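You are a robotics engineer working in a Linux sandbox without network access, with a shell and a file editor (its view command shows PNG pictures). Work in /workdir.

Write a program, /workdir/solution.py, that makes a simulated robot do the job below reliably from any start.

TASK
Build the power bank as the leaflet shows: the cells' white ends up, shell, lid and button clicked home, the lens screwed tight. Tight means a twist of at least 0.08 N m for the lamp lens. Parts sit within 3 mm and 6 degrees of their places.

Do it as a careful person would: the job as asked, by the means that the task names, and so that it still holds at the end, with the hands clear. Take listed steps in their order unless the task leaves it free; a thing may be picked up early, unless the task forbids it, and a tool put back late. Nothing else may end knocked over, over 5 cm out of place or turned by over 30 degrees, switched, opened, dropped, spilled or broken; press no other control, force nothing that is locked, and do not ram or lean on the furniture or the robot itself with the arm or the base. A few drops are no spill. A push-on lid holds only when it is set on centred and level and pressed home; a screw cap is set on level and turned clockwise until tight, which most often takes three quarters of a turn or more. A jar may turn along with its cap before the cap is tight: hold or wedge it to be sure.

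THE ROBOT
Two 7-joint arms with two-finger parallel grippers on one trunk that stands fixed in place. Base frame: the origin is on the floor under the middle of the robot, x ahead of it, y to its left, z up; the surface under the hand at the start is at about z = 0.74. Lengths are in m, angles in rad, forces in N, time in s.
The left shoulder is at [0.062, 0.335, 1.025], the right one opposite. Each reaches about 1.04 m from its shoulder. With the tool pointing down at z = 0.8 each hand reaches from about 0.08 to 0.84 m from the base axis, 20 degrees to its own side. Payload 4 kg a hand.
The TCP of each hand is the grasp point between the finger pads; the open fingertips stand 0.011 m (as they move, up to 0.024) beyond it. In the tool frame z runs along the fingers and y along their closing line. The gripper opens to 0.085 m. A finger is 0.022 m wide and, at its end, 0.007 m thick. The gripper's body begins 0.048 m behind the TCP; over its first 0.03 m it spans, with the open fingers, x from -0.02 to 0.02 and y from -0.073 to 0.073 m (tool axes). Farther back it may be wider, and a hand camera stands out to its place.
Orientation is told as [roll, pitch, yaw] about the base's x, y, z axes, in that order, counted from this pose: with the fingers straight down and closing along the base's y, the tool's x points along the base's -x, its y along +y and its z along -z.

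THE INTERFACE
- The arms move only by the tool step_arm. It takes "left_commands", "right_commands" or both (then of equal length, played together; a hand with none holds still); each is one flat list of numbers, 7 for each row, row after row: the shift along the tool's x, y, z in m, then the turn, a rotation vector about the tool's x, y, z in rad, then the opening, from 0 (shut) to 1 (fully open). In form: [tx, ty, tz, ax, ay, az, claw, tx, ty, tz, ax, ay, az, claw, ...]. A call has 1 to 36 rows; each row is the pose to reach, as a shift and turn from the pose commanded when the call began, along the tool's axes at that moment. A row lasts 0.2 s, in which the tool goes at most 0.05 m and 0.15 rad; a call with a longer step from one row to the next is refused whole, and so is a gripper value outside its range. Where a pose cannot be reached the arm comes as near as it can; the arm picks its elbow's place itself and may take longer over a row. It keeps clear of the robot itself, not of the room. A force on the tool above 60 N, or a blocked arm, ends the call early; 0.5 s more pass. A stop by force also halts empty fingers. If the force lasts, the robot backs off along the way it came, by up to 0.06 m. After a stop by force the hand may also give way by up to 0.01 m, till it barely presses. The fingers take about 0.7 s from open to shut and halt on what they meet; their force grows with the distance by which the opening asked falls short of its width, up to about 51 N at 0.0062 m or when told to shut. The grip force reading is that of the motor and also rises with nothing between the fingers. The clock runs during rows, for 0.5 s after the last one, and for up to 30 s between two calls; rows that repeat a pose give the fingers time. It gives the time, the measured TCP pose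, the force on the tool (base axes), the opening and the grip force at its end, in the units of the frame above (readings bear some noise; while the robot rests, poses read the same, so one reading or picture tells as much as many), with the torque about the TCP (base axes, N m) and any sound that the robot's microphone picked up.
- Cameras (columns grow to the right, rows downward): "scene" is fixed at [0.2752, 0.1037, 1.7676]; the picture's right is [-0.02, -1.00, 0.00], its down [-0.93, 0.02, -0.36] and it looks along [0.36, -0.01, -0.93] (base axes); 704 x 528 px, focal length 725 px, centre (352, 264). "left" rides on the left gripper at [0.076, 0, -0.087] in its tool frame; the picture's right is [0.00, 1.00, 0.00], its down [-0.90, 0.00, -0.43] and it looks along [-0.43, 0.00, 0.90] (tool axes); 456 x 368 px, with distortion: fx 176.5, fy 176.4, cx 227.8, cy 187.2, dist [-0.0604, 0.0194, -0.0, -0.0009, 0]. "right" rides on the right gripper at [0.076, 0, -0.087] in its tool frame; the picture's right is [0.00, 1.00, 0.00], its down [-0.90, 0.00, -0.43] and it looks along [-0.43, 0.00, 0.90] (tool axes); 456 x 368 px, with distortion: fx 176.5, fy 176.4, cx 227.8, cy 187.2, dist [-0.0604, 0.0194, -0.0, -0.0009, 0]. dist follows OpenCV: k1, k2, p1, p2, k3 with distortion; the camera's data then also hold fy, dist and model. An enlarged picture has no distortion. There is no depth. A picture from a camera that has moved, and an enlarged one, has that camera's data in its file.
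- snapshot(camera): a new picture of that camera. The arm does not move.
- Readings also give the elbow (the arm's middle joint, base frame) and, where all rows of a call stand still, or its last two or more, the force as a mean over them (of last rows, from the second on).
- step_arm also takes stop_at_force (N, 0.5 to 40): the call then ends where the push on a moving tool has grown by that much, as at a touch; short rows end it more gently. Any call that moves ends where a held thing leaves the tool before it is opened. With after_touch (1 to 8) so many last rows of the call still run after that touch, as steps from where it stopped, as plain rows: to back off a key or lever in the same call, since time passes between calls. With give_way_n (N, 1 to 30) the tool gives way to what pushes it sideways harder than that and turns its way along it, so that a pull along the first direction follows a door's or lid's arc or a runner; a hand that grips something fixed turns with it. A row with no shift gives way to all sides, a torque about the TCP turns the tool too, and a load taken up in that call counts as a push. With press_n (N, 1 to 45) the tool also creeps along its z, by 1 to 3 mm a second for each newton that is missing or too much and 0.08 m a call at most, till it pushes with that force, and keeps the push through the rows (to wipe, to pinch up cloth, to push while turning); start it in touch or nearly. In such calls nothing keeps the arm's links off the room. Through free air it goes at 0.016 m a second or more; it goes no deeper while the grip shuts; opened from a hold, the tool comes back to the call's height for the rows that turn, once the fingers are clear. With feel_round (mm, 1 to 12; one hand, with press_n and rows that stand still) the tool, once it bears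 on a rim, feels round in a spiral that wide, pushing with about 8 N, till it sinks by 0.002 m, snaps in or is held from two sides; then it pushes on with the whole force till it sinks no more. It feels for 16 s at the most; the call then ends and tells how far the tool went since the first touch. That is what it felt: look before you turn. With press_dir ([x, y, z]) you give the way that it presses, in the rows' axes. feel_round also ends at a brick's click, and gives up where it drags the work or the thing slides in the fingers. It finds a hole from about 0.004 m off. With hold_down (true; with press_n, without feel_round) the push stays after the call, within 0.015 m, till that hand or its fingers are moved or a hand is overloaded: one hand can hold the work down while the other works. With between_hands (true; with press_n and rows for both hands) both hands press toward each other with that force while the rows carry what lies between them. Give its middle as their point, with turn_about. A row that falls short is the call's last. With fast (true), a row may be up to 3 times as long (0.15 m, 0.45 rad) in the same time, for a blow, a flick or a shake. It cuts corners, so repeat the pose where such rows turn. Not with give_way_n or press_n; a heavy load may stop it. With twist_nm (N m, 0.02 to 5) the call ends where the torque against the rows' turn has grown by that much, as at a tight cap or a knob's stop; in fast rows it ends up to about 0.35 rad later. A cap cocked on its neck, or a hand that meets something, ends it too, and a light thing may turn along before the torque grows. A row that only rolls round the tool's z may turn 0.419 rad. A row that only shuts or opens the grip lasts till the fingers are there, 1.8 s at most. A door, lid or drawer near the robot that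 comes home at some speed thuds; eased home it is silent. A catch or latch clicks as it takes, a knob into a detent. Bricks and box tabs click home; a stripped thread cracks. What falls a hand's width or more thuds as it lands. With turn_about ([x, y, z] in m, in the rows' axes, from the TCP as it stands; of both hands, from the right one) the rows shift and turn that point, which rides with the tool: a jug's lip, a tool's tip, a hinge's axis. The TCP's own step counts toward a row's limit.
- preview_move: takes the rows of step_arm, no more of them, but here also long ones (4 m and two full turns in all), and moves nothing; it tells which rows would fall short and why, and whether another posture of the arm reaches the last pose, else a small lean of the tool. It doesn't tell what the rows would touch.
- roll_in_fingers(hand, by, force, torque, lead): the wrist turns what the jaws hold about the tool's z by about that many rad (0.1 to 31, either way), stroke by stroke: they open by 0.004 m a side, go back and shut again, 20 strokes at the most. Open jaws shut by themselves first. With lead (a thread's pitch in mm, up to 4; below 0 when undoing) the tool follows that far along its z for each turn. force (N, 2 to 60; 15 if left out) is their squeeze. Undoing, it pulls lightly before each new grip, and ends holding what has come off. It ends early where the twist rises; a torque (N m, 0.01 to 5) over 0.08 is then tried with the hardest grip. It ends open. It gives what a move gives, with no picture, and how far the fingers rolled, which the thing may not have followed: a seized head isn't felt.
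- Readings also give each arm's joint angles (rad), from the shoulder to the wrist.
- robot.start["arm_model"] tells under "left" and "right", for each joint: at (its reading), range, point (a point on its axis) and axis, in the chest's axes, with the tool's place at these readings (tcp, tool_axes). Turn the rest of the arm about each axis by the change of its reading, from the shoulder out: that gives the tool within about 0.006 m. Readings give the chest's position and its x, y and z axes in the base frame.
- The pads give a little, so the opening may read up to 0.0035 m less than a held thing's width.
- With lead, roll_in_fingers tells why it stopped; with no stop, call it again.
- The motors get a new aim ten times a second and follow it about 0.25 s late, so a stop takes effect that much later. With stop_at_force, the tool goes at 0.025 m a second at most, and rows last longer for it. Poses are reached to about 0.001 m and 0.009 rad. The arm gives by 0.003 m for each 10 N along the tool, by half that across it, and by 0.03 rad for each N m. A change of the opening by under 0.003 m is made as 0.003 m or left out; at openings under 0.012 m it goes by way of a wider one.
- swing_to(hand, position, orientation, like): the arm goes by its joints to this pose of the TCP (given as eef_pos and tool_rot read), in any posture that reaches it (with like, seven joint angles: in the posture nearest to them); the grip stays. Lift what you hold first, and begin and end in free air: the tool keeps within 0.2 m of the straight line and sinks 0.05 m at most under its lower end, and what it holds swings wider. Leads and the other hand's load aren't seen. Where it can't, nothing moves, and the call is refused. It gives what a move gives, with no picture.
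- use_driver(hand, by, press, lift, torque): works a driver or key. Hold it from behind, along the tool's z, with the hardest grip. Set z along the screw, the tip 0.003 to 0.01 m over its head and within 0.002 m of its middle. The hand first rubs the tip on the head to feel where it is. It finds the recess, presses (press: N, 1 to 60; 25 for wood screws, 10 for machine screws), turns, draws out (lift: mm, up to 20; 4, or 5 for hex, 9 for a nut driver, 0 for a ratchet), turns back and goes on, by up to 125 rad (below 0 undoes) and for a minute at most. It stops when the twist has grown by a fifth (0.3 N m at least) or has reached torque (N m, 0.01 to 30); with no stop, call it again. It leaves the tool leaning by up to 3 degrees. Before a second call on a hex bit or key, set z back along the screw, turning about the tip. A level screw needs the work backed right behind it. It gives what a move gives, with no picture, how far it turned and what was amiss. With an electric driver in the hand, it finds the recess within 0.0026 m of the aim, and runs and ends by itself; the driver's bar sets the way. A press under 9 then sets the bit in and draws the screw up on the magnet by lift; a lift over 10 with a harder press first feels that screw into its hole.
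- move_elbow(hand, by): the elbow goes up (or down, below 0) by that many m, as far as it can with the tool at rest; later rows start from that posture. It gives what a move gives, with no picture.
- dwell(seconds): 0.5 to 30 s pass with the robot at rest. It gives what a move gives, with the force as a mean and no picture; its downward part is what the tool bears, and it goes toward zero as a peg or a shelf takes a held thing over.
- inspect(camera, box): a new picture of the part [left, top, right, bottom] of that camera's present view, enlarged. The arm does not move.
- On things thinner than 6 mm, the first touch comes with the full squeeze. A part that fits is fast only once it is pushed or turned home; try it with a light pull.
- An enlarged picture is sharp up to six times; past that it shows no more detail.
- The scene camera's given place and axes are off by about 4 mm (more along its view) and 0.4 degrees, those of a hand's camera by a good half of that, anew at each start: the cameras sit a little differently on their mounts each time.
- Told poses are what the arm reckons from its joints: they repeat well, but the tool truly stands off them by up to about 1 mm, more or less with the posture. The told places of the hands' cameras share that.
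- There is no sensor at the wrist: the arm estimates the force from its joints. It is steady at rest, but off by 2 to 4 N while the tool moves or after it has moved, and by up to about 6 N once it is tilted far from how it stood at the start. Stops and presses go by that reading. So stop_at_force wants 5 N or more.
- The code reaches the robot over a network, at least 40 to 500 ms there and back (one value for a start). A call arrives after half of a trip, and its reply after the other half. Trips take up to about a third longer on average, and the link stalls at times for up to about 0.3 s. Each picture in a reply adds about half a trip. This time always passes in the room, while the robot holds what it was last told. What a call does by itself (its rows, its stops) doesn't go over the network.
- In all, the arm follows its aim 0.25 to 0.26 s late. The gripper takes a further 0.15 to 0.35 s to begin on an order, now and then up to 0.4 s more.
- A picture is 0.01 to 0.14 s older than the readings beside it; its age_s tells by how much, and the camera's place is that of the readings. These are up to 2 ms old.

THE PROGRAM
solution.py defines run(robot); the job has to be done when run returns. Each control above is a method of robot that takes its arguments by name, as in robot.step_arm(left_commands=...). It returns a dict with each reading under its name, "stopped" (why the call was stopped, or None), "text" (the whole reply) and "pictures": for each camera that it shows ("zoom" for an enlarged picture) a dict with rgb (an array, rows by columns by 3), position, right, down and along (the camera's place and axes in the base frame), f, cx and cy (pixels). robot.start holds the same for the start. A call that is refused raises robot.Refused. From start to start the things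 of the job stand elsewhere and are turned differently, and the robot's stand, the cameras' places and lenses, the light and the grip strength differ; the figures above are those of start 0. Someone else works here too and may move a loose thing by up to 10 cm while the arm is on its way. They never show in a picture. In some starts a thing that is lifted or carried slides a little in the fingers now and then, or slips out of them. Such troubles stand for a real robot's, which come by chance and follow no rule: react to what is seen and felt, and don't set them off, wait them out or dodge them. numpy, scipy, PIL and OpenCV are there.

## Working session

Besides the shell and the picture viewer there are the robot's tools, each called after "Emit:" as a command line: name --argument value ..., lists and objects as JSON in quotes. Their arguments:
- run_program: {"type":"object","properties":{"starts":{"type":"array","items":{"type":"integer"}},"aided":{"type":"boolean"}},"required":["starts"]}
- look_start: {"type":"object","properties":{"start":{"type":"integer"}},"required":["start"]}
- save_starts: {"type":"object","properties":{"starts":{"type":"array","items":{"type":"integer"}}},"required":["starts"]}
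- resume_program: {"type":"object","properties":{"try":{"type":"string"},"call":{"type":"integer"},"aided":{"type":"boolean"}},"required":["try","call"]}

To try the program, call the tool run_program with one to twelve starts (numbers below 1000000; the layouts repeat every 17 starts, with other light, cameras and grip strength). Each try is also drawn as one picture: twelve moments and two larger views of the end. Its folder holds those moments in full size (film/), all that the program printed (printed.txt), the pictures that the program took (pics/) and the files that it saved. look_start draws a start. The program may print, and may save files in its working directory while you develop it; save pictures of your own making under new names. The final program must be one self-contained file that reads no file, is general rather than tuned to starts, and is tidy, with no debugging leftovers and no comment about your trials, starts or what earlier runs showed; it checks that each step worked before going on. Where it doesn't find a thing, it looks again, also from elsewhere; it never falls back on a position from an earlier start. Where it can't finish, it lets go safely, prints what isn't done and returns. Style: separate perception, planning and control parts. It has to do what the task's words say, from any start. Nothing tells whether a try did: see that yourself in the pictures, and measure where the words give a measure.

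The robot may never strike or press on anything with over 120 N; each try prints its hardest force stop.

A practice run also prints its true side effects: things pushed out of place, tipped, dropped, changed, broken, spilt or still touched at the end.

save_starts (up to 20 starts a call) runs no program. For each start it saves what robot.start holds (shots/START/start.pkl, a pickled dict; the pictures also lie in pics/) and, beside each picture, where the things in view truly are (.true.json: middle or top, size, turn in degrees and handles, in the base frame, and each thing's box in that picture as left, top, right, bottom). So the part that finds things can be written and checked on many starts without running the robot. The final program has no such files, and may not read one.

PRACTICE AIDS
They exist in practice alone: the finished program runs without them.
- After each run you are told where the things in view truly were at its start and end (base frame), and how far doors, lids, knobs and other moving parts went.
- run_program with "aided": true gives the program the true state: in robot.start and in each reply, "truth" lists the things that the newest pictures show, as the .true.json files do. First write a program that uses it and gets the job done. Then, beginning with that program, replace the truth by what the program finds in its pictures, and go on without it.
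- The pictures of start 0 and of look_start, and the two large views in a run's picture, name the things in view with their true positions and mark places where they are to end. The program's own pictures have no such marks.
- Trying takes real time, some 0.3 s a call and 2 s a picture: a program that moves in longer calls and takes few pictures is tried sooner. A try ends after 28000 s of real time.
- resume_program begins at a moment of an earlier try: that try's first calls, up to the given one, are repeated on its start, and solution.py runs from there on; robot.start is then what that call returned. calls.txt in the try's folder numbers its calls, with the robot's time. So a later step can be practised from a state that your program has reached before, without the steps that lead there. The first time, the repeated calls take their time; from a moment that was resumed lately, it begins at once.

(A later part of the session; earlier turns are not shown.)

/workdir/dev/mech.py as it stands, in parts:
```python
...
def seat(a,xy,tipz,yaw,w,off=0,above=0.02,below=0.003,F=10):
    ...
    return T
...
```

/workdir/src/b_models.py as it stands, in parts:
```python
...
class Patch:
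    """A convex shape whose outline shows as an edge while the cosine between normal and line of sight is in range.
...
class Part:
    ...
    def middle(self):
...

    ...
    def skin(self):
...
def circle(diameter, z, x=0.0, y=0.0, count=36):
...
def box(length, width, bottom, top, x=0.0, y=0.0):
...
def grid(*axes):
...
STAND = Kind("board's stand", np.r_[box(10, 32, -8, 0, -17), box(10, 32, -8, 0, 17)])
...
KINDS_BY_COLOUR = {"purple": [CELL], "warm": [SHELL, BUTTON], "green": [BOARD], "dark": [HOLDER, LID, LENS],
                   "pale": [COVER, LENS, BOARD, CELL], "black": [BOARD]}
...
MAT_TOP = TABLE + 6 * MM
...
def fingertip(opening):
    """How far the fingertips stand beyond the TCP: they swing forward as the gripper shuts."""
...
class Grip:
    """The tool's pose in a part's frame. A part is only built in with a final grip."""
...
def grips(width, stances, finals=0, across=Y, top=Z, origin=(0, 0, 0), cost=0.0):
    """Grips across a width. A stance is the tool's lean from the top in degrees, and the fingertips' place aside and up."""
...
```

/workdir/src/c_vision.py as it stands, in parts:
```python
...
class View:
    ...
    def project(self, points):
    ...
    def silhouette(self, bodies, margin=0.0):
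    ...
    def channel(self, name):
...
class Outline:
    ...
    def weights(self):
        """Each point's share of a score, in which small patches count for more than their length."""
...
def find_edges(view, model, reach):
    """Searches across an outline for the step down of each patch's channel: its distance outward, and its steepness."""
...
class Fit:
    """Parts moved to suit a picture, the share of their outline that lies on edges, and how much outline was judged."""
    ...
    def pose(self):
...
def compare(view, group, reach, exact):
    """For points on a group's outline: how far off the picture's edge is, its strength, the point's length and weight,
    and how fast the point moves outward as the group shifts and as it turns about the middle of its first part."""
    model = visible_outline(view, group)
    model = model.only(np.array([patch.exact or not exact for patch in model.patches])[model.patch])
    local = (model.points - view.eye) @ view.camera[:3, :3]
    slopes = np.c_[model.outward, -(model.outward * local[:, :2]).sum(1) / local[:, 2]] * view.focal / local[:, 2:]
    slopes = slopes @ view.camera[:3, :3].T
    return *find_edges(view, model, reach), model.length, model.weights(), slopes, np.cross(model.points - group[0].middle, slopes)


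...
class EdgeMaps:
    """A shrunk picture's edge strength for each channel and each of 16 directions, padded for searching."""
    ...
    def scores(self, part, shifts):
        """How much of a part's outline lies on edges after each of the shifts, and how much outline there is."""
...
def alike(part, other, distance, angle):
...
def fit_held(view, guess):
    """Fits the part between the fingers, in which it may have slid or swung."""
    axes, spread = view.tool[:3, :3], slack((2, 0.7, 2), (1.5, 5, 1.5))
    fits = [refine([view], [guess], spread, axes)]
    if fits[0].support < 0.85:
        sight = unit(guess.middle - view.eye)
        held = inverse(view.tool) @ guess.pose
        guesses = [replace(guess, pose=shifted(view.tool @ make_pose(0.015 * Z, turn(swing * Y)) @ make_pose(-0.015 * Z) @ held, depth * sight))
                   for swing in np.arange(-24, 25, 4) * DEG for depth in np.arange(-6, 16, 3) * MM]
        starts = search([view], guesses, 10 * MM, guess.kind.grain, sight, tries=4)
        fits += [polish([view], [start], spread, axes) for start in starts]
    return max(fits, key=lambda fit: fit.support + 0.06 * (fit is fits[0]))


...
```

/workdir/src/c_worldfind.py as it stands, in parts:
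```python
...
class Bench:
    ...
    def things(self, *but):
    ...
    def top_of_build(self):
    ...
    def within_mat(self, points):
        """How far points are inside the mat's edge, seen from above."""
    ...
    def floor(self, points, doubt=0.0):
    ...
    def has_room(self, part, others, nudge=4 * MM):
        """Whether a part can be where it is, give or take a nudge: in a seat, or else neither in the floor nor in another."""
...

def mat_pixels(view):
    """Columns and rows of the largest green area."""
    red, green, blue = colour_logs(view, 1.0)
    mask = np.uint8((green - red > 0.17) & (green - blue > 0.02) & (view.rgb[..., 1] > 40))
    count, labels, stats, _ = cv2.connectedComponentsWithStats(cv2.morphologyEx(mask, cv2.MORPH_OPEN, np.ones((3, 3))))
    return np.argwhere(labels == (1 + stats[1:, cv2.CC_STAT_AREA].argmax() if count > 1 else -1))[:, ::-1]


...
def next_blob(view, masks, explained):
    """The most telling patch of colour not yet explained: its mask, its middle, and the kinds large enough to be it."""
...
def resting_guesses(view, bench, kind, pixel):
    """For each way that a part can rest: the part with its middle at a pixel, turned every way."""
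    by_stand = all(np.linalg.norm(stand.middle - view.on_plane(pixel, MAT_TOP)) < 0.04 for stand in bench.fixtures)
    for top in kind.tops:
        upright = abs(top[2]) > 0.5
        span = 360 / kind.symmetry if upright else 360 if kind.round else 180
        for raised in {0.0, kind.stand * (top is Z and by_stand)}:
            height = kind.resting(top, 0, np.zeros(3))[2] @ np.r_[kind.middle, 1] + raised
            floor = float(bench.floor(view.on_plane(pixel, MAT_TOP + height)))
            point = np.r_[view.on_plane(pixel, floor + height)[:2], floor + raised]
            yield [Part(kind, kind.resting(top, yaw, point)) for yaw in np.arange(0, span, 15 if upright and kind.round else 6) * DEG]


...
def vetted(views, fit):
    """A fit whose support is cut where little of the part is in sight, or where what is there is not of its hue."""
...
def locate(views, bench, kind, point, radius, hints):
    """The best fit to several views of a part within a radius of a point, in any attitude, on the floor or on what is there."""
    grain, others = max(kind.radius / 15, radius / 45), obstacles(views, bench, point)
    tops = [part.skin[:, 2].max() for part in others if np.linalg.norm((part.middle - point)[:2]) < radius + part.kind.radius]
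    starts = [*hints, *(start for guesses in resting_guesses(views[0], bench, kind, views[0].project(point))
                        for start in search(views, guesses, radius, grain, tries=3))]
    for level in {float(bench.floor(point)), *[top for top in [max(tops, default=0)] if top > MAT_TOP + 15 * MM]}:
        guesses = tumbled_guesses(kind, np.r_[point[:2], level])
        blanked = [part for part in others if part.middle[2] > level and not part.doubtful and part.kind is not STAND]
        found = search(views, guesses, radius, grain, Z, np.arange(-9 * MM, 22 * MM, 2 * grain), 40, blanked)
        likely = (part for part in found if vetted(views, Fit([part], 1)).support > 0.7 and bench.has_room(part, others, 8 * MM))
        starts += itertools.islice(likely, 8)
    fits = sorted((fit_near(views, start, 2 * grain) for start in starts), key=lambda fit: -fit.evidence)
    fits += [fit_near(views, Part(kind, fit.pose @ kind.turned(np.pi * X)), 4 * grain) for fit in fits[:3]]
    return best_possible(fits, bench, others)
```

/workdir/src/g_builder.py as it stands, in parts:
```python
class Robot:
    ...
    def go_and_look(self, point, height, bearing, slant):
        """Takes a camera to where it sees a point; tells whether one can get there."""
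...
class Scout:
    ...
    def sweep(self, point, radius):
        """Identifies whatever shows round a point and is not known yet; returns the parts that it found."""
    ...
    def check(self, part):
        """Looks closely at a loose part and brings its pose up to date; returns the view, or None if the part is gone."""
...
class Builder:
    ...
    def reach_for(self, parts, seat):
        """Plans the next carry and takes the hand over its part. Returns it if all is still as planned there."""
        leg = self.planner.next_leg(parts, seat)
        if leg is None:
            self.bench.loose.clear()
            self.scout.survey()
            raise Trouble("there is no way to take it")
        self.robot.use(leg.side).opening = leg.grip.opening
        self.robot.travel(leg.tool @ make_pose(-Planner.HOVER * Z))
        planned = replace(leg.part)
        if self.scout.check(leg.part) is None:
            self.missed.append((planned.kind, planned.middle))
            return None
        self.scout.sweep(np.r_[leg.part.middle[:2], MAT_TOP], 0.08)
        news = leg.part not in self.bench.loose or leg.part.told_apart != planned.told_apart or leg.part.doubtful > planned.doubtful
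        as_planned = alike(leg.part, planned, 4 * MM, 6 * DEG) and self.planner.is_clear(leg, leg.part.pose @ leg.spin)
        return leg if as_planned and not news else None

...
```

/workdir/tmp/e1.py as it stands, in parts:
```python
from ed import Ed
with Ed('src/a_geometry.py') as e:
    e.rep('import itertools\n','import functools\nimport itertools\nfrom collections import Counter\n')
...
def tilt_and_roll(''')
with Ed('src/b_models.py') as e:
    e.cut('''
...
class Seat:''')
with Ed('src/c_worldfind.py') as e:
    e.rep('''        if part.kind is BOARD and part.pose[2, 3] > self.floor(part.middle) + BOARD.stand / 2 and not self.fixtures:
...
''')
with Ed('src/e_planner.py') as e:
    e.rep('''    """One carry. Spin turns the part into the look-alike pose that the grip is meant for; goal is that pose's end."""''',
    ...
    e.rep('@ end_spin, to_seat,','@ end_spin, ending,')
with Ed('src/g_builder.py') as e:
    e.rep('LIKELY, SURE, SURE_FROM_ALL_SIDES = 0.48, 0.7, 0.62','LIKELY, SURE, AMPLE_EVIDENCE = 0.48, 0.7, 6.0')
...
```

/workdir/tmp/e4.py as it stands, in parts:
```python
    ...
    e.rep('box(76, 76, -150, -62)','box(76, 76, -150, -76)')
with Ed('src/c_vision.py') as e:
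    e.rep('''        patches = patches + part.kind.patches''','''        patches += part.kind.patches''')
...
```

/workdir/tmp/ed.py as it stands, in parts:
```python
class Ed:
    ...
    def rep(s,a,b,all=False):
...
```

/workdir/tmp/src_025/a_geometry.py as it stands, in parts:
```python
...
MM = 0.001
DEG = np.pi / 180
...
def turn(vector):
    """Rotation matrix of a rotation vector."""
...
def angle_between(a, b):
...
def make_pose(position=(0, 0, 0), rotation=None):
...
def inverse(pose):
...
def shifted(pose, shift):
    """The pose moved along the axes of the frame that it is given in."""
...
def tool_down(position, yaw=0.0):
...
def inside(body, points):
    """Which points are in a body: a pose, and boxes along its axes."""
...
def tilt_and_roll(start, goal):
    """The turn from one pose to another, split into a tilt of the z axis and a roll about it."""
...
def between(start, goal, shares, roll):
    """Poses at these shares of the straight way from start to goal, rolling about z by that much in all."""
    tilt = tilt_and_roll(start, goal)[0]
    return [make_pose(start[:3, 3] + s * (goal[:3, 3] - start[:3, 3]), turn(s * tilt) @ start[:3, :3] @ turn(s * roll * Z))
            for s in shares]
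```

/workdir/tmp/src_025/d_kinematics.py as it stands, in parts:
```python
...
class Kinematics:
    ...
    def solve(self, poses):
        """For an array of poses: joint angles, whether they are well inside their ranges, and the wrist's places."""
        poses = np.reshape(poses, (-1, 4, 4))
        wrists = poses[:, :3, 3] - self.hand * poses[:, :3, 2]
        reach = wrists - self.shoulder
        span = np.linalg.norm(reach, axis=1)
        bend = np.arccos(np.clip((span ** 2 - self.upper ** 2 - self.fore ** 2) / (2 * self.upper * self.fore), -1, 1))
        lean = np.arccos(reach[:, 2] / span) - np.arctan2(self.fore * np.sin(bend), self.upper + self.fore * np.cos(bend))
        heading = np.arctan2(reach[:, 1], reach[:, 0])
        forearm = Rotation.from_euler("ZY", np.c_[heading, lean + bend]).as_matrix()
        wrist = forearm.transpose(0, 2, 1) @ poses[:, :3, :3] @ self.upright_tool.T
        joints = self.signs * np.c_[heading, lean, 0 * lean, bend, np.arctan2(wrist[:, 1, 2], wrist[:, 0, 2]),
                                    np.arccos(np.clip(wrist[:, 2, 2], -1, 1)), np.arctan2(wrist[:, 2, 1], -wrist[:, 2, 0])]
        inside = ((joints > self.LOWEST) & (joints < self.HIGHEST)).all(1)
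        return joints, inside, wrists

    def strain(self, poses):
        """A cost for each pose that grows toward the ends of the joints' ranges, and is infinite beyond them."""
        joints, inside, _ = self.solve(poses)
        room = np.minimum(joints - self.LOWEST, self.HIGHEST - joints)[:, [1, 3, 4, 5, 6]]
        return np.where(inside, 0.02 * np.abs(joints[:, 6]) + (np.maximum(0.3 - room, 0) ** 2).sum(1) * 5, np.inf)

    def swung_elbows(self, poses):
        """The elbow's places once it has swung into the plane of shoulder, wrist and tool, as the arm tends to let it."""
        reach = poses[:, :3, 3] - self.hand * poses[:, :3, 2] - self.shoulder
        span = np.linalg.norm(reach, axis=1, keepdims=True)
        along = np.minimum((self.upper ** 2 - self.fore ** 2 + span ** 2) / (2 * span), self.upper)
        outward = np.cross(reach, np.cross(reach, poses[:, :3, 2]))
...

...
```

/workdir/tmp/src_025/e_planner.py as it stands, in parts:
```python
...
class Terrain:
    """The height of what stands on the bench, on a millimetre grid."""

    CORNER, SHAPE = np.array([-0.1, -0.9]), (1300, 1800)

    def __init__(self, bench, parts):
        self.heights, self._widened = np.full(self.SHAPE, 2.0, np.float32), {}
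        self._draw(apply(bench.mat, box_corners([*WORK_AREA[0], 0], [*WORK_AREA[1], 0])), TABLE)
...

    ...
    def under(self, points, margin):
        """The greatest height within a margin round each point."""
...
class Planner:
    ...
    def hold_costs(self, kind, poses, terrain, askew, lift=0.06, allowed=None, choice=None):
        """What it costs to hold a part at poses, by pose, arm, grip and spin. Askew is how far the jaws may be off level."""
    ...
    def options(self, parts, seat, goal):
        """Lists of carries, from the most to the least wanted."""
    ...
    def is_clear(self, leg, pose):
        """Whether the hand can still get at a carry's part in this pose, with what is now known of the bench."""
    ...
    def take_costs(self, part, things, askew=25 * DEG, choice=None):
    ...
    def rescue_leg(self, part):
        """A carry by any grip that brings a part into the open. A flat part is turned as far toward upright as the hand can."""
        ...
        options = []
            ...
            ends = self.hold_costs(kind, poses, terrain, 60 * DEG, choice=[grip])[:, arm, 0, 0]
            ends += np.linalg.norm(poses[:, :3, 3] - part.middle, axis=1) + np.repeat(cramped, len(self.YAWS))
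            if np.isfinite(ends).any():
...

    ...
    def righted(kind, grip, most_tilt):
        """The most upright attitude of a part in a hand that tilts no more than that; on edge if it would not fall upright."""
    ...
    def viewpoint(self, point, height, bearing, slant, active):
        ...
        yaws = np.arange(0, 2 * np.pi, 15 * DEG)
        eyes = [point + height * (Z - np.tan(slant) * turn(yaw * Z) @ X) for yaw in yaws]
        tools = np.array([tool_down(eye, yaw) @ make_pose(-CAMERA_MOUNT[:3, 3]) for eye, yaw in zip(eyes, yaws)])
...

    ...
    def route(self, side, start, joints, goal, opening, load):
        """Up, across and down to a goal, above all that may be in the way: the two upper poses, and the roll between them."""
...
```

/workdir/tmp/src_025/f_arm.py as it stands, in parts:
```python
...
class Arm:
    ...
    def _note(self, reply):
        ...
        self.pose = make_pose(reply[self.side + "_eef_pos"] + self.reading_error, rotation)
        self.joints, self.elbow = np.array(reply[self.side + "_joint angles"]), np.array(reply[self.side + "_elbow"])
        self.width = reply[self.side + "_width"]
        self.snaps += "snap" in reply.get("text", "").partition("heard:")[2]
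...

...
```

```bash
cd /workdir && awk 'length>120 {print FILENAME":"FNR":"$0}' src/*.py | sed 's#src/##'
```

```text
a_geometry.py:119:    return [make_pose(start[:3, 3] + s * (goal[:3, 3] - start[:3, 3]), turn(s * tilt) @ start[:3, :3] @ turn(s * roll * Z))
b_models.py:123:    return np.concatenate([circle(diameter * np.cos(a), bottom + (top - bottom) * np.sin(a)) for a in np.arange(0, 90, 10) * DEG])
b_models.py:181:    "shell", np.r_[box(84, 2.5, 0, 74, 0, -26.75), box(84, 2.5, 0, 74, 0, 26.75), box(2.5, 56, 0, 74, -40.75), box(2.5, 56, 0, 74, 40.75)],
b_models.py:206:    hues=("warm",), symmetry=4, tops=(Z, X, -Z), twins=(np.pi * X, *(side * np.pi / 2 * axis for axis in (X, Y) for side in (-1, 1))),
b_models.py:232:    shapes = [(16, 6.8, tip - 3, tip), (22, 6.8, tip - 38, tip - 2.6), (15, 13.5, tip - 38, tip - 6), (36, 31, -60, tip - 37)]
b_models.py:244:    return [Patch(grid([11], side * (gap + np.array([1.64, 6.73])), (tip - 37.4, tip - 3.4)) * MM, "bright", X) for side in (-1, 1)]
b_models.py:263:    """Grips across a width. A stance is the tool's lean from the top in degrees, and the fingertips' place aside and up."""
b_models.py:269:            found += [Grip(make_pose(tcp, np.c_[np.cross(closing, along), closing, along]), width * MM, index < finals, cost)
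b_models.py:281:    SHELL: grips(56, [(0, 0, 49), (15, 0, 51), (30, 4, 54), (45, 24, 56), (90, 17, 37), (135, 24, 18), (180, 0, 25)], finals=1)
b_models.py:284:    LID: grips(56, [(0, 0, 6.5), (15, -2, 6.5), (30, -5, 7)], finals=1) + grips(56, [(0, 0, 10), (0, 20, 7), (15, 20, 7)], cost=0.6),
b_models.py:285:    LENS: grips(27.6, [(0, 0, 3.5), (15, -2, 5), (30, -4, 7), (45, 0, 8)], finals=1) + grips(27.6, [(0, 0, 8)], cost=0.4),
b_models.py:286:    BUTTON: grips(14, [(0, 0, 9), (0, 0, 3), (20, -2, 5.5), (45, 0.7, 8.2), (90, -4, 7.5), (90, 2, 7.5), (135, 0.7, 6.8),
c_vision.py:4:    """An enlarged (so undistorted) picture, the poses of its camera and tool, and the known parts that may be in the way."""
c_vision.py:128:    where = view.project(model.points)[:, None, None] + steps[:, None, None] * across + np.array([[-2.0], [0], [2]]) * along
c_vision.py:172:    return *find_edges(view, model, reach), model.length, model.weights(), slopes, np.cross(model.points - group[0].middle, slopes)
c_vision.py:196:    """Refines a group and, where it then fits poorly, tries again from round about: it may have caught on wrong edges."""
c_vision.py:217:            small = cv2.resize(self.view.channel(name), None, fx=1 / self.shrink, fy=1 / self.shrink, interpolation=cv2.INTER_AREA)
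c_vision.py:233:        columns, rows = np.round((self.view.project(model.points) + 0.5) / self.shrink - 0.5).astype(int).T + self.margin
c_vision.py:244:    """Slides guessed parts by up to a radius in a plane, and by depths off it; returns those that then suit the pictures best."""
c_vision.py:247:    maps = [EdgeMaps(view, guesses[0].middle, 1.2 * radius + np.abs(depths).max() / 2, grain, blanked) for view in views]
c_vision.py:251:        ranked.append((scores.max() / max(extent, 1e-6), replace(guess, pose=shifted(guess.pose, shifts[scores.argmax()]))))
c_vision.py:285:    """How clearly a part's mark shows where this pose has it, in units of what is needed; NaN where it is out of sight."""
c_vision.py:318:        guesses = [replace(guess, pose=shifted(view.tool @ make_pose(0.015 * Z, turn(swing * Y)) @ make_pose(-0.015 * Z) @ held, depth * sight))
c_worldfind.py:5:    if STAND in (part.kind, other.kind) or np.linalg.norm(other.middle - part.middle) > other.kind.radius + part.kind.radius:
c_worldfind.py:8:    return (inside(other.body, part.skin[::3] + nudges).any(1) | inside(part.body, other.skin[::3] - nudges).any(1)).all()
c_worldfind.py:66:        return replace(part, pose=shifted(part.pose, -np.clip(0, gaps[0] - part.kind.stand, gaps[1]) * sight / sight[2]))
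c_worldfind.py:81:        """Whether a part can be where it is, give or take a nudge: in a seat, or else neither in the floor nor in another."""
c_worldfind.py:108:    return {"purple": purple, "warm": warm, "green": green - red > 0.15, "plain": (green - red < 0.15) & ~purple & ~warm}
c_worldfind.py:164:    return {colour: cv2.morphologyEx(np.uint8(mask & usable), cv2.MORPH_OPEN, np.ones([int(grain * MM * scale) | 1] * 2)) > 0
c_worldfind.py:177:                return labels == best, centres[best], [kind for kind in KINDS_BY_COLOUR[colour] if area < 6 * kind.radius ** 2]
c_worldfind.py:191:            yield [Part(kind, kind.resting(top, yaw, point)) for yaw in np.arange(0, span, 15 if upright and kind.round else 6) * DEG]
c_worldfind.py:219:    return replace(fit, support=fit.support * min(max(in_sight) / 0.5, 1) * min(of_hue.sum() / (0.35 * len(of_hue) + 1), 1))
c_worldfind.py:243:    tops = [turn(azimuth * Z) @ turn(polar * Y) @ Z for polar in np.arange(0, 181 if kind.flat else 91, 15) * DEG for azimuth in
c_worldfind.py:257:    """The best fit to several views of a part within a radius of a point, in any attitude, on the floor or on what is there."""
c_worldfind.py:259:    tops = [part.skin[:, 2].max() for part in others if np.linalg.norm((part.middle - point)[:2]) < radius + part.kind.radius]
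c_worldfind.py:266:        likely = (part for part in found if vetted(views, Fit([part], 1)).support > 0.7 and bench.has_room(part, others, 8 * MM))
d_kinematics.py:27:        lean = np.arccos(reach[:, 2] / span) - np.arctan2(self.fore * np.sin(bend), self.upper + self.fore * np.cos(bend))
d_kinematics.py:32:                                    np.arccos(np.clip(wrist[:, 2, 2], -1, 1)), np.arctan2(wrist[:, 2, 1], -wrist[:, 2, 0])]
d_kinematics.py:43:        """The elbow's places once it has swung into the plane of shoulder, wrist and tool, as the arm tends to let it."""
e_planner.py:26:        lumps = [apply(part.pose, surface_points(low, high, part.kind.round, 1.0)) for part in parts for low, high in part.kind.boxes]
e_planner.py:40:        rows, columns = (((points[..., k] - np.float32(self.CORNER[k])) * 1000 + 0.5).astype(np.int32).clip(0, self.SHAPE[k] - 1)
e_planner.py:105:        """What it costs to hold a part at poses, by pose, arm, grip and spin. Askew is how far the jaws may be off level."""
e_planner.py:129:        return self.hold_costs(seat.kind, [goal], terrain, 5 * DEG, self.bench.top_of_build() - goal[2, 3] + 0.02, allowed)[0]
e_planner.py:135:        return spots[(terrain.under(spots, radius + 0.02) <= MAT_TOP + MM) & (np.abs(self.bench.within_mat(spots)) > radius)]
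e_planner.py:145:        costs = 0.5 * np.linalg.norm(poses[:, :3, 3] - part.middle, axis=1) + 0.5 * (self.bench.within_mat(poses[:, :3, 3]) < 0)
e_planner.py:163:        yield [self.rescue_leg(part) for part in parts if np.isinf(self.take_costs(part, bench.built + bench.fixtures)).all()]
e_planner.py:164:        gaps = {other: np.linalg.norm(crowded - other.middle, axis=1).min() for other in bench.loose if not other.doubtful}
e_planner.py:178:        return np.linalg.norm(part.middle - finished.middle) < self.HAND_ROOM and np.isinf(self.take_costs(part, [finished])).all()
e_planner.py:189:        """The first of several carries that bring a part to its seat, or else one that takes it away from some points."""
e_planner.py:208:        """A carry by any grip that brings a part into the open. A flat part is turned as far toward upright as the hand can."""
e_planner.py:213:        cramped = sum(terrain.under(spots, room) > MAT_TOP + 0.03 for room in (0.08, 0.11, 0.14)) + (spots[:, 2] < MAT_TOP)
e_planner.py:217:            turns = [self.righted(kind, grip, most * DEG) for most in (58, 47, 36)] if kind.flat else [(part.pose @ spin)[:3, :3]]
e_planner.py:218:            options += [(start[arm, index].min() + 4 * kind.flat * angle_between(rotation[:, 2], Z), arm, grip, spin, rotation)
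e_planner.py:222:            poses = np.reshape([make_pose(spot, turn(yaw * Z)) @ held for spot in spots for yaw in self.YAWS], (-1, 4, 4))
e_planner.py:231:        """The most upright attitude of a part in a hand that tilts no more than that; on edge if it would not fall upright."""
e_planner.py:255:        """An arm, if need be not the active one, and an upright tool pose that see a point as nearly as may be from a bearing."""
e_planner.py:276:        terrain.heights = np.where(terrain.heights > 1.5, tallest, np.maximum(terrain.heights, tallest)).astype(np.float32)
e_planner.py:281:        """Up, across and down to a goal, above all that may be in the way: the two upper poses, and the roll between them."""
f_arm.py:100:        """An enlarged picture that takes in the points. Its camera's pose tells the tool's better than the readings do."""
g_builder.py:54:        (up, over), roll = self.planner.route(arm.side, arm.pose, arm.joints, goal, max(arm.opening, arm.width), self.load)
g_builder.py:97:            blob = next_blob(view, masks, dealt_with | view.silhouette(held + [part.body for part in bench.things()], 6 * MM))
g_builder.py:148:        fit = locate(views, bench, kind, spot, radius, [part for part in hints if part.kind is kind]) if views else Fit([])
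g_builder.py:161:        """Studies one spot after another, but for those studied already; tells whether a part of this kind turned up."""
g_builder.py:170:        """Seeks a part that has been moved or has fallen: round where it was last seen, and round the build if that is near."""
g_builder.py:196:        """Looks closely at a loose part and brings its pose up to date; returns the view, or None if the part is gone."""
g_builder.py:208:            fit = kept if kept.support > fresh.support + (-0.1 if toppled and kept.support > self.SURE else 0.05) else fresh
g_builder.py:225:            if not part.told_apart and part in self.bench.loose and self.robot.go_and_look(part.middle, 0.25, bearing, 30 * DEG):
g_builder.py:340:        news = leg.part not in self.bench.loose or leg.part.told_apart != planned.told_apart or leg.part.doubtful > planned.doubtful
g_builder.py:358:        """Stands a part that is still in the fingers where it came from; one that is not, is to be sought below them."""
g_builder.py:397:            if not self.planner.is_clear(leg, goal) or not self.bench.has_room(replace(load, pose=goal), self.bench.loose, 0):
g_builder.py:453:        """Brings the build's pose up to date from the part that the next one goes on; returns it as this arm sees it."""
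g_builder.py:464:        """Takes a new, level grip on the seated load and screws it down. If it binds early or never, undoes it again."""
g_builder.py:482:        tool = tool_down([*part.pose[:2, 3], top + fingertip(gap)], np.arctan2(arm.pose[1, 1], arm.pose[0, 1]) - 90 * DEG)
```

```bash
cd /workdir/tmp && cp -r ../src src_026pre && python3 - <<'E'
from ed import Ed
with Ed('src/a_geometry.py') as e:
    e.rep('''    tilt = tilt_and_roll(start, goal)[0]
    return [make_pose(start[:3, 3] + s * (goal[:3, 3] - start[:3, 3]), turn(s * tilt) @ start[:3, :3] @ turn(s * roll * Z))
            for s in shares]''','''    tilt, shift = tilt_and_roll(start, goal)[0], goal[:3, 3] - start[:3, 3]
    return [make_pose(start[:3, 3] + s * shift, turn(s * tilt) @ start[:3, :3] @ turn(s * roll * Z)) for s in shares]''')
with Ed('src/b_models.py') as e:
    e.rep('''    return np.concatenate([circle(diameter * np.cos(a), bottom + (top - bottom) * np.sin(a)) for a in np.arange(0, 90, 10) * DEG])''',
'''    angles = np.arange(0, 90, 10) * DEG
    return np.concatenate([circle(diameter * np.cos(a), bottom + (top - bottom) * np.sin(a)) for a in angles])''')
    e.rep('''box(84, 2.5, 0, 74, 0, 26.75), box(2.5''','''box(84, 2.5, 0, 74, 0, 26.75),
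                   box(2.5''')
    e.rep('''tops=(Z, X, -Z), twins=(np.pi * X, *(side''','''tops=(Z, X, -Z),
    twins=(np.pi * X, *(side''')
    e.rep('''(22, 6.8, tip - 38, tip - 2.6), (15''','''(22, 6.8, tip - 38, tip - 2.6),
              (15''')
    e.rep('''    return [Patch(grid([11], side * (gap + np.array([1.64, 6.73])), (tip - 37.4, tip - 3.4)) * MM, "bright", X) for side in (-1, 1)]''',
'''    face = grid([11], (gap + 1.64, gap + 6.73), (tip - 37.4, tip - 3.4)) * MM
    return [Patch(face * [1, side, 1], "bright", X) for side in (-1, 1)]''')
    e.rep('''    """Grips across a width. A stance is the tool's lean from the top in degrees, and the fingertips' place aside and up."""''',
'''    """Grips across a width. A stance is the tool's lean from the top in degrees, and the tips' place aside and up."""''')
    e.rep('''            found += [Grip(make_pose(tcp, np.c_[np.cross(closing, along), closing, along]), width * MM, index < finals, cost)
                      for closing in (across, -across)]''','''            for closing in (across, -across):
                tool = make_pose(tcp, np.c_[np.cross(closing, along), closing, along])
                found.append(Grip(tool, width * MM, index < finals, cost))''')
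    e.rep('''(90, 17, 37), (135, 24, 18), (180''','''(90, 17, 37), (135, 24, 18),
                      (180''')
    e.rep('''finals=1) + grips(56, [(0, 0, 10)''','''finals=1)
    + grips(56, [(0, 0, 10)''')
    e.rep('''finals=1) + grips(27.6, [(0, 0, 8)]''','''finals=1)
    + grips(27.6, [(0, 0, 8)]''')
    e.rep('''(90, 2, 7.5), (135, 0.7, 6.8),
                       (180''','''(90, 2, 7.5),
                       (135, 0.7, 6.8), (180''')
with Ed('src/c_vision.py') as e:
    e.rep('''    """An enlarged (so undistorted) picture, the poses of its camera and tool, and the known parts that may be in the way."""''',
'''    """An enlarged (so undistorted) picture, the poses of its camera and tool, and the parts that may be in the way."""''')
    e.rep('''    where = view.project(model.points)[:, None, None] + steps[:, None, None] * across + np.array([[-2.0], [0], [2]]) * along''',
'''    asides = np.array([[-2.0], [0], [2]])
    where = view.project(model.points)[:, None, None] + steps[:, None, None] * across + asides * along''')
    e.rep('''    slopes = slopes @ view.camera[:3, :3].T
    return *find_edges(view, model, reach), model.length, model.weights(), slopes, np.cross(model.points - group[0].middle, slopes)''',
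'''    by_shift = slopes @ view.camera[:3, :3].T
    by_turn = np.cross(model.points - group[0].middle, by_shift)
    return *find_edges(view, model, reach), model.length, model.weights(), by_shift, by_turn''')
    e.rep('''    """Refines a group and, where it then fits poorly, tries again from round about: it may have caught on wrong edges."""''',
'''    """Refines a group and, if it then fits poorly, tries again from round about: it may have caught on wrong edges."""''')
    e.rep('''            small = cv2.resize(self.view.channel(name), None, fx=1 / self.shrink, fy=1 / self.shrink, interpolation=cv2.INTER_AREA)''',
'''            factor = 1 / self.shrink
            small = cv2.resize(self.view.channel(name), None, fx=factor, fy=factor, interpolation=cv2.INTER_AREA)''')
    e.rep('''        columns, rows = np.round((self.view.project(model.points) + 0.5) / self.shrink - 0.5).astype(int).T + self.margin''',
'''        pixels = (self.view.project(model.points) + 0.5) / self.shrink - 0.5
        columns, rows = np.round(pixels).astype(int).T + self.margin''')
    e.rep('''    """Slides guessed parts by up to a radius in a plane, and by depths off it; returns those that then suit the pictures best."""''',
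'''    """Slides guessed parts by up to a radius in a plane, and by depths off it; returns those that then fit best."""''')
    e.rep('''    maps = [EdgeMaps(view, guesses[0].middle, 1.2 * radius + np.abs(depths).max() / 2, grain, blanked) for view in views]''',
'''    reach = 1.2 * radius + np.abs(depths).max() / 2
    maps = [EdgeMaps(view, guesses[0].middle, reach, grain, blanked) for view in views]''')
    e.rep('''        ranked.append((scores.max() / max(extent, 1e-6), replace(guess, pose=shifted(guess.pose, shifts[scores.argmax()]))))''',
'''        slid = replace(guess, pose=shifted(guess.pose, shifts[scores.argmax()]))
        ranked.append((scores.max() / max(extent, 1e-6), slid))''')
    e.rep('''    """How clearly a part's mark shows where this pose has it, in units of what is needed; NaN where it is out of sight."""''',
'''    """How clearly a part's mark shows where this pose has it, in units of what is needed; NaN if it is out of sight."""''')
    e.rep('''        held = inverse(view.tool) @ guess.pose
        guesses = [replace(guess, pose=shifted(view.tool @ make_pose(0.015 * Z, turn(swing * Y)) @ make_pose(-0.015 * Z) @ held, depth * sight))
                   for swing in np.arange(-24, 25, 4) * DEG for depth in np.arange(-6, 16, 3) * MM]''',
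'''        pivot = view.tool @ make_pose(0.015 * Z)
        swings = [pivot @ make_pose(rotation=turn(angle * Y)) @ inverse(pivot) for angle in np.arange(-24, 25, 4) * DEG]
        guesses = [replace(guess, pose=shifted(swing @ guess.pose, depth * sight))
                   for swing in swings for depth in np.arange(-6, 16, 3) * MM]''')
with Ed('src/c_worldfind.py') as e:
    e.rep('''    if STAND in (part.kind, other.kind) or np.linalg.norm(other.middle - part.middle) > other.kind.radius + part.kind.radius:
''','''    apart = np.linalg.norm(other.middle - part.middle) > other.kind.radius + part.kind.radius
    if apart or STAND in (part.kind, other.kind):
''')
    e.rep('''    return (inside(other.body, part.skin[::3] + nudges).any(1) | inside(part.body, other.skin[::3] - nudges).any(1)).all()''',
'''    in_other, in_part = inside(other.body, part.skin[::3] + nudges), inside(part.body, other.skin[::3] - nudges)
    return (in_other.any(1) | in_part.any(1)).all()''')
    e.rep('''        return replace(part, pose=shifted(part.pose, -np.clip(0, gaps[0] - part.kind.stand, gaps[1]) * sight / sight[2]))''',
'''        drop = np.clip(0, gaps[0] - part.kind.stand, gaps[1])
        return replace(part, pose=shifted(part.pose, -drop * sight / sight[2]))''')
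    e.rep('''"""Whether a part can be where it is, give or take a nudge: in a seat, or else neither in the floor nor in another."""''',
'''"""Whether a part can be where it is, give or take a nudge: in a seat, or neither in the floor nor in another."""''')
    e.rep('''    return {"purple": purple, "warm": warm, "green": green - red > 0.15, "plain": (green - red < 0.15) & ~purple & ~warm}''',
'''    greenish = green - red > 0.15
    return {"purple": purple, "warm": warm, "green": greenish, "plain": ~(greenish | purple | warm)}''')
    e.rep('''    return {colour: cv2.morphologyEx(np.uint8(mask & usable), cv2.MORPH_OPEN, np.ones([int(grain * MM * scale) | 1] * 2)) > 0
            for colour, (mask, grain) in masks.items()}''','''    return {colour: despeckled(mask & usable, grain * MM * scale) > 0 for colour, (mask, grain) in masks.items()}''')
    e.rep('''def mat_pixels(view):''','''def despeckled(mask, size):
    return cv2.morphologyEx(np.uint8(mask), cv2.MORPH_OPEN, np.ones([int(size) | 1] * 2))


def mat_pixels(view):''')
    e.rep('''    mask = np.uint8((green - red > 0.17) & (green - blue > 0.02) & (view.rgb[..., 1] > 40))
    count, labels, stats, _ = cv2.connectedComponentsWithStats(cv2.morphologyEx(mask, cv2.MORPH_OPEN, np.ones((3, 3))))''',
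'''    mask = (green - red > 0.17) & (green - blue > 0.02) & (view.rgb[..., 1] > 40)
    count, labels, stats, _ = cv2.connectedComponentsWithStats(despeckled(mask, 3))''')
    e.rep('''                return labels == best, centres[best], [kind for kind in KINDS_BY_COLOUR[colour] if area < 6 * kind.radius ** 2]''',
'''                kinds = [kind for kind in KINDS_BY_COLOUR[colour] if area < 6 * kind.radius ** 2]
                return labels == best, centres[best], kinds''')
    e.rep('''        span = 360 / kind.symmetry if upright else 360 if kind.round else 180
''','''        span = 360 / kind.symmetry if upright else 360 if kind.round else 180
        yaws = np.arange(0, span, 15 if upright and kind.round else 6) * DEG
''')
    e.rep('''for yaw in np.arange(0, span, 15 if upright and kind.round else 6) * DEG]''','''for yaw in yaws]''')
    e.rep('''    return replace(fit, support=fit.support * min(max(in_sight) / 0.5, 1) * min(of_hue.sum() / (0.35 * len(of_hue) + 1), 1))''',
'''    cut = min(max(in_sight) / 0.5, 1) * min(of_hue.sum() / (0.35 * len(of_hue) + 1), 1)
    return replace(fit, support=fit.support * cut)''')
    e.rep('''    tops = [turn(azimuth * Z) @ turn(polar * Y) @ Z for polar in np.arange(0, 181 if kind.flat else 91, 15) * DEG for azimuth in
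            np.linspace(0, 2 * np.pi / kind.symmetry, int(23 * np.sin(polar) / kind.symmetry) + 1, endpoint=False)]
''','''    tops = []
    for polar in np.arange(0, 181 if kind.flat else 91, 15) * DEG:
        count = int(23 * np.sin(polar) / kind.symmetry) + 1
        tops += [turn(2 * np.pi / kind.symmetry * k / count * Z) @ turn(polar * Y) @ Z for k in range(count)]
''')
    e.rep('''"""The best fit to several views of a part within a radius of a point, in any attitude, on the floor or on what is there."""''',
'''"""The best fit to several views of a part within a radius of a point, in any attitude, on the floor or on top of
    what is there."""''')
    e.rep('''    tops = [part.skin[:, 2].max() for part in others if np.linalg.norm((part.middle - point)[:2]) < radius + part.kind.radius]
''','''    near = [part for part in others if np.linalg.norm((part.middle - point)[:2]) < radius + part.kind.radius]
    top = max((part.skin[:, 2].max() for part in near), default=0)
''')
    e.rep('''    for level in {float(bench.floor(point)), *[top for top in [max(tops, default=0)] if top > MAT_TOP + 15 * MM]}:''',
'''    for level in [float(bench.floor(point))] + ([top] if top > MAT_TOP + 15 * MM else []):''')
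    e.rep('''        likely = (part for part in found if vetted(views, Fit([part], 1)).support > 0.7 and bench.has_room(part, others, 8 * MM))''',
'''        likely = (part for part in found
                  if vetted(views, Fit([part], 1)).support > 0.7 and bench.has_room(part, others, 8 * MM))''')
with Ed('src/d_kinematics.py') as e:
    e.rep('''        lean = np.arccos(reach[:, 2] / span) - np.arctan2(self.fore * np.sin(bend), self.upper + self.fore * np.cos(bend))''',
'''        rise = np.arctan2(self.fore * np.sin(bend), self.upper + self.fore * np.cos(bend))
        lean = np.arccos(reach[:, 2] / span) - rise''')
    e.rep('''        joints = self.signs * np.c_[heading, lean, 0 * lean, bend, np.arctan2(wrist[:, 1, 2], wrist[:, 0, 2]),
                                    np.arccos(np.clip(wrist[:, 2, 2], -1, 1)), np.arctan2(wrist[:, 2, 1], -wrist[:, 2, 0])]''',
'''        twist, flex = np.arctan2(wrist[:, 1, 2], wrist[:, 0, 2]), np.arccos(np.clip(wrist[:, 2, 2], -1, 1))
        roll = np.arctan2(wrist[:, 2, 1], -wrist[:, 2, 0])
        joints = self.signs * np.c_[heading, lean, 0 * lean, bend, twist, flex, roll]''')
    e.rep('''"""The elbow's places once it has swung into the plane of shoulder, wrist and tool, as the arm tends to let it."""''',
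'''"""The elbow's places once it has swung into the plane of shoulder, wrist and tool, as it tends to."""''')
    e.rep('''        inside = ((joints > self.LOWEST) & (joints < self.HIGHEST)).all(1)
        return joints, inside, wrists''','''        return joints, ((joints > self.LOWEST) & (joints < self.HIGHEST)).all(1)''')
    e.rep('''joint angles, whether they are well inside their ranges, and the wrist's places."""''','''joint angles, and whether they are well inside their ranges."""''')
    e.rep('''        wrists = poses[:, :3, 3] - self.hand * poses[:, :3, 2]
        reach = wrists - self.shoulder''','''        reach = poses[:, :3, 3] - self.hand * poses[:, :3, 2] - self.shoulder''')
    e.rep('''joints, inside, _ = self.solve(poses)''','''joints, in_range = self.solve(poses)''')
    e.rep('''np.where(inside, 0.02''','''np.where(in_range, 0.02''')
with Ed('src/e_planner.py') as e:
    e.rep('''part.kind.round, 1.0)) for part in parts for low, high in part.kind.boxes]''','''part.kind.round, 1.0))
                 for part in parts for low, high in part.kind.boxes]''')
    e.rep('''        rows, columns = (((points[..., k] - np.float32(self.CORNER[k])) * 1000 + 0.5).astype(np.int32).clip(0, self.SHAPE[k] - 1)
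                         for k in (0, 1))
        return self._widened[size][rows, columns]''','''        rows, columns = (np.int32((points[..., k] - np.float32(self.CORNER[k])) * 1000 + 0.5) for k in (0, 1))
        return self._widened[size][rows.clip(0, self.SHAPE[0] - 1), columns.clip(0, self.SHAPE[1] - 1)]''')
    e.rep('''"""What it costs to hold a part at poses, by pose, arm, grip and spin. Askew is how far the jaws may be off level."""''',
'''"""The costs of holding a part, by pose, arm, grip and spin. Askew is how far the jaws may be off level."""''')
    e.rep('''        return self.hold_costs(seat.kind, [goal], terrain, 5 * DEG, self.bench.top_of_build() - goal[2, 3] + 0.02, allowed)[0]''',
'''        lift = self.bench.top_of_build() - goal[2, 3] + 0.02
        return self.hold_costs(seat.kind, [goal], terrain, 5 * DEG, lift, allowed)[0]''')
    e.rep('''        return spots[(terrain.under(spots, radius + 0.02) <= MAT_TOP + MM) & (np.abs(self.bench.within_mat(spots)) > radius)]''',
'''        off_edge = np.abs(self.bench.within_mat(spots)) > radius
        return spots[off_edge & (terrain.under(spots, radius + 0.02) <= MAT_TOP + MM)]''')
    e.rep('''        costs = 0.5 * np.linalg.norm(poses[:, :3, 3] - part.middle, axis=1) + 0.5 * (self.bench.within_mat(poses[:, :3, 3]) < 0)''',
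'''        places = poses[:, :3, 3]
        costs = 0.5 * np.linalg.norm(places - part.middle, axis=1) + 0.5 * (self.bench.within_mat(places) < 0)''')
    e.rep('''        yield [self.rescue_leg(part) for part in parts if np.isinf(self.take_costs(part, bench.built + bench.fixtures)).all()]
        gaps = {other: np.linalg.norm(crowded - other.middle, axis=1).min() for other in bench.loose if not other.doubtful}''',
'''        yield [self.rescue_leg(part) for part in parts if not self.can_take(part, bench.built + bench.fixtures)]
        gaps = {other: np.linalg.norm(crowded - other.middle, axis=1).min()
                for other in bench.loose if not other.doubtful}''')
    e.rep('''< self.HAND_ROOM and np.isinf(self.take_costs(part, [finished])).all()
''','''< self.HAND_ROOM and not self.can_take(part, [finished])

    def can_take(self, part, things):
        return np.isfinite(self.take_costs(part, things)).any()
''')
    e.rep('''"""The first of several carries that bring a part to its seat, or else one that takes it away from some points."""''',
'''"""The first of several carries that bring a part to its seat, or else one that takes it away from points."""''')
    e.rep('''"""A carry by any grip that brings a part into the open. A flat part is turned as far toward upright as the hand can."""''',
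'''"""A carry by any grip that brings a part into the open. A flat part is turned as far upright as may be."""''')
    e.rep('''        cramped = sum(terrain.under(spots, room) > MAT_TOP + 0.03 for room in (0.08, 0.11, 0.14)) + (spots[:, 2] < MAT_TOP)
''','''        cramped = sum(terrain.under(spots, room) > MAT_TOP + 0.03 for room in (0.08, 0.11, 0.14))
        spot_costs = np.repeat(cramped + (spots[:, 2] < MAT_TOP), len(self.YAWS))
''')
    e.rep('''            turns = [self.righted(kind, grip, most * DEG) for most in (58, 47, 36)] if kind.flat else [(part.pose @ spin)[:3, :3]]
            options += [(start[arm, index].min() + 4 * kind.flat * angle_between(rotation[:, 2], Z), arm, grip, spin, rotation)
                        for rotation in turns]
''','''            righted = [self.righted(kind, grip, most * DEG) for most in (58, 47, 36)]
            for rotation in righted if kind.flat else [(part.pose @ spin)[:3, :3]]:
                cost = start[arm, index].min() + 4 * kind.flat * angle_between(rotation[:, 2], Z)
                options.append((cost, arm, grip, spin, rotation))
''')
    e.rep('''            poses = np.reshape([make_pose(spot, turn(yaw * Z)) @ held for spot in spots for yaw in self.YAWS], (-1, 4, 4))
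''','''            poses = np.reshape([make_pose(spot, turn(yaw * Z)) for spot in spots for yaw in self.YAWS], (-1, 4, 4)) @ held
''')
    e.rep('''axis=1) + np.repeat(cramped, len(self.YAWS))''','''axis=1) + spot_costs''')
    e.rep('''"""The most upright attitude of a part in a hand that tilts no more than that; on edge if it would not fall upright."""''',
'''"""The most upright attitude of a part in a hand of limited tilt; on edge if it would not fall upright."""''')
    e.rep('''"""An arm, if need be not the active one, and an upright tool pose that see a point as nearly as may be from a bearing."""''',
'''"""An arm, by choice the active one, and an upright tool pose that see a point from about a bearing."""''')
    e.rep('''        terrain.heights = np.where(terrain.heights > 1.5, tallest, np.maximum(terrain.heights, tallest)).astype(np.float32)''',
'''        terrain.heights[(terrain.heights < tallest) | (terrain.heights == Terrain.OFF_LIMITS)] = tallest''')
    e.rep('''    CORNER, SHAPE = np.array([-0.1, -0.9]), (1300, 1800)''','''    CORNER, SHAPE, OFF_LIMITS = np.array([-0.1, -0.9]), (1300, 1800), 2.0''')
    e.rep('''np.full(self.SHAPE, 2.0, np.float32)''','''np.full(self.SHAPE, self.OFF_LIMITS, np.float32)''')
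    e.rep('''"""Up, across and down to a goal, above all that may be in the way: the two upper poses, and the roll between them."""''',
'''"""Up, across above all that may be in the way, and down: the two upper poses, and the roll between them."""''')
with Ed('src/f_arm.py') as e:
    e.rep('''"""An enlarged picture that takes in the points. Its camera's pose tells the tool's better than the readings do."""''',
'''"""An enlarged picture that takes in the points. Its camera's pose tells the tool's better than readings do."""''')
    e.rep('''self.joints, self.elbow = np.array(reply[self.side + "_joint angles"]), np.array(reply[self.side + "_elbow"])
        self.width = reply[self.side + "_width"]''','''self.joints, self.width = np.array(reply[self.side + "_joint angles"]), reply[self.side + "_width"]''')
with Ed('src/g_builder.py') as e:
    e.rep('''        (up, over), roll = self.planner.route(arm.side, arm.pose, arm.joints, goal, max(arm.opening, arm.width), self.load)
        reach = arm.kinematics.drawn_in
''','''        reach, opening = arm.kinematics.drawn_in, max(arm.opening, arm.width)
        (up, over), roll = self.planner.route(arm.side, arm.pose, arm.joints, goal, opening, self.load)
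''')
    e.rep('''            blob = next_blob(view, masks, dealt_with | view.silhouette(held + [part.body for part in bench.things()], 6 * MM))''',
'''            known = view.silhouette(held + [part.body for part in bench.things()], 6 * MM)
            blob = next_blob(view, masks, dealt_with | known)''')
    e.rep('''        fit = locate(views, bench, kind, spot, radius, [part for part in hints if part.kind is kind]) if views else Fit([])''',
'''        guesses = [part for part in hints if part.kind is kind]
        fit = locate(views, bench, kind, spot, radius, guesses) if views else Fit([])''')
    e.rep('''"""Studies one spot after another, but for those studied already; tells whether a part of this kind turned up."""''',
'''"""Studies each spot that has not been studied yet, until a part of this kind turns up; tells whether one did."""''')
    e.rep('''"""Seeks a part that has been moved or has fallen: round where it was last seen, and round the build if that is near."""''',
'''"""Seeks a part that was moved or has fallen: round where it was last seen, and round the build if near it."""''')
    e.rep('''"""Looks closely at a loose part and brings its pose up to date; returns the view, or None if the part is gone."""''',
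'''"""Looks closely at a loose part and brings its pose up to date; returns the view, or None if it is gone."""''')
    e.rep('''            fit = kept if kept.support > fresh.support + (-0.1 if toppled and kept.support > self.SURE else 0.05) else fresh''',
'''            margin = -0.1 if toppled and kept.support > self.SURE else 0.05
            fit = kept if kept.support > fresh.support + margin else fresh''')
    e.rep('''            if not part.told_apart and part in self.bench.loose and self.robot.go_and_look(part.middle, 0.25, bearing, 30 * DEG):
''','''            if part.told_apart or part not in self.bench.loose:
                break
            if self.robot.go_and_look(part.middle, 0.25, bearing, 30 * DEG):
''')
    e.rep('''        planned = replace(leg.part)
        if self.scout.check(leg.part) is None:''','''        part, planned = leg.part, replace(leg.part)
        if self.scout.check(part) is None:''')
    e.rep('''        self.scout.sweep(np.r_[leg.part.middle[:2], MAT_TOP], 0.08)
        news = leg.part not in self.bench.loose or leg.part.told_apart != planned.told_apart or leg.part.doubtful > planned.doubtful
        as_planned = alike(leg.part, planned, 4 * MM, 6 * DEG) and self.planner.is_clear(leg, leg.part.pose @ leg.spin)''',
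'''        self.scout.sweep(np.r_[part.middle[:2], MAT_TOP], 0.08)
        news = part not in self.bench.loose or part.told_apart != planned.told_apart or part.doubtful > planned.doubtful
        as_planned = alike(part, planned, 4 * MM, 6 * DEG) and self.planner.is_clear(leg, part.pose @ leg.spin)''')
    e.rep('''"""Stands a part that is still in the fingers where it came from; one that is not, is to be sought below them."""''',
'''"""Stands a part that is still held where it came from; one that is not, is to be sought below the fingers."""''')
    e.rep('''            if not self.planner.is_clear(leg, goal) or not self.bench.has_room(replace(load, pose=goal), self.bench.loose, 0):
''','''            has_room = self.bench.has_room(replace(load, pose=goal), self.bench.loose, 0)
            if not (has_room and self.planner.is_clear(leg, goal)):
''')
    e.rep('''"""Brings the build's pose up to date from the part that the next one goes on; returns it as this arm sees it."""''',
'''"""Updates the build's pose from the part that the next one goes on; returns that part's as this arm sees it."""''')
    e.rep('''"""Takes a new, level grip on the seated load and screws it down. If it binds early or never, undoes it again."""''',
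'''"""Takes a new, level grip on the seated load and screws it down. If it binds early or never, undoes it."""''')
    e.rep('''        tool = tool_down([*part.pose[:2, 3], top + fingertip(gap)], np.arctan2(arm.pose[1, 1], arm.pose[0, 1]) - 90 * DEG)''',
'''        yaw = np.arctan2(arm.pose[1, 1], arm.pose[0, 1]) - 90 * DEG
        tool = tool_down([*part.pose[:2, 3], top + fingertip(gap)], yaw)''')
E
cd .. && python3 build.py && awk 'length>120 {print FILENAME":"FNR":"length":"$0}' src/*.py; grep -n "solve(" solution.py dev/*.py | grep -v linalg | cut -c1-150; grep -n "\.elbow" dev/trace.py dev/drop.py
```

```text
2126 lines
src/c_worldfind.py:84:121:        """Whether a part can be where it is, give or take a nudge: in a seat, or neither in the floor nor in another."""
src/e_planner.py:231:122:            poses = np.reshape([make_pose(spot, turn(yaw * Z)) for spot in spots for yaw in self.YAWS], (-1, 4, 4)) @ held
src/g_builder.py:163:121:        """Studies each spot that has not been studied yet, until a part of this kind turns up; tells whether one did."""
solution.py:1140:    def solve(self, poses):
solution.py:1158:        joints, in_range = self.solve(poses)
solution.py:1469:        wanted = (kinematics.solve(kinematics.drawn_in(goal))[0][0, 6] - joints[6]) * kinematics.signs[6]
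solution.py:1566:                              like=self.kinematics.solve(goal)[0][0].tolist()))
solution.py:1570:        return np.abs(self.joints - self.kinematics.solve(self.pose)[0][0]).max() > 1.3
dev/d1.py:16:    p2,T=solve(V,[T0]*len(V),holder,par,['L','W','zs','tl','tw','d1','dd','zd','py'],reaches=(20,12,8,5,4,3,3))
dev/d1.py:26:    _,T=solve(V,[T0]*len(V),holder,par,[],reaches=(12,8,5,4,3,3))
dev/d2.py:8:    p2,T=solve(V,[T0]*len(V),holder2,par,[],reaches=(20,12,8,5,4,3,3))
dev/d3.py:24:    par,T=solve(V,[T0],mk,par,free.split(),reaches=(12,8,8,6,4,3,3),shared=True)
dev/d3.py:26:    par,T=solve(V,T*len(V),mk,par,free.split()[1:],reaches=(4,3,3,3,3))
dev/d4.py:10:par,T=solve(V,[T0]*4,lid2,par,'z0 h fl fw fx bl bw by yd td bx rs rx'.split(),reaches=(6,4,4,4,3,3)); print([t[2,3] for t in T])
dev/d4.py:14:p,S=solve([v],[S],shell,dict(L=84.05,W=56.05,h=74.2,il=79,iw=51,iz=73.2),[],reaches=(6,4,3,3))
dev/dims.py:33:def solve(views,poses,make,par,free,reaches=(14,9,6,4,3,3),sig=None,shared=False):
dev/e1.py:7:        print(n,'q',a.joints,'want',a.kinematics.solve(a.pose)[0][0],'el',np.array(r['right_elbow']),'t',r['time'])
dev/mech.py:21:    q=a.kinematics.solve(T)[0][0]; roll=tilt_and_roll(up,over)[1]; want=(q[6]-a.joints[6])*a.kinematics.signs[6]
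dev/s1.py:25:            if not a.kinematics.solve(T)[1][0]: print('no ik',T[:3,3])
dev/s1.py:36:        if not L.kinematics.solve(T)[1][0]: continue
```

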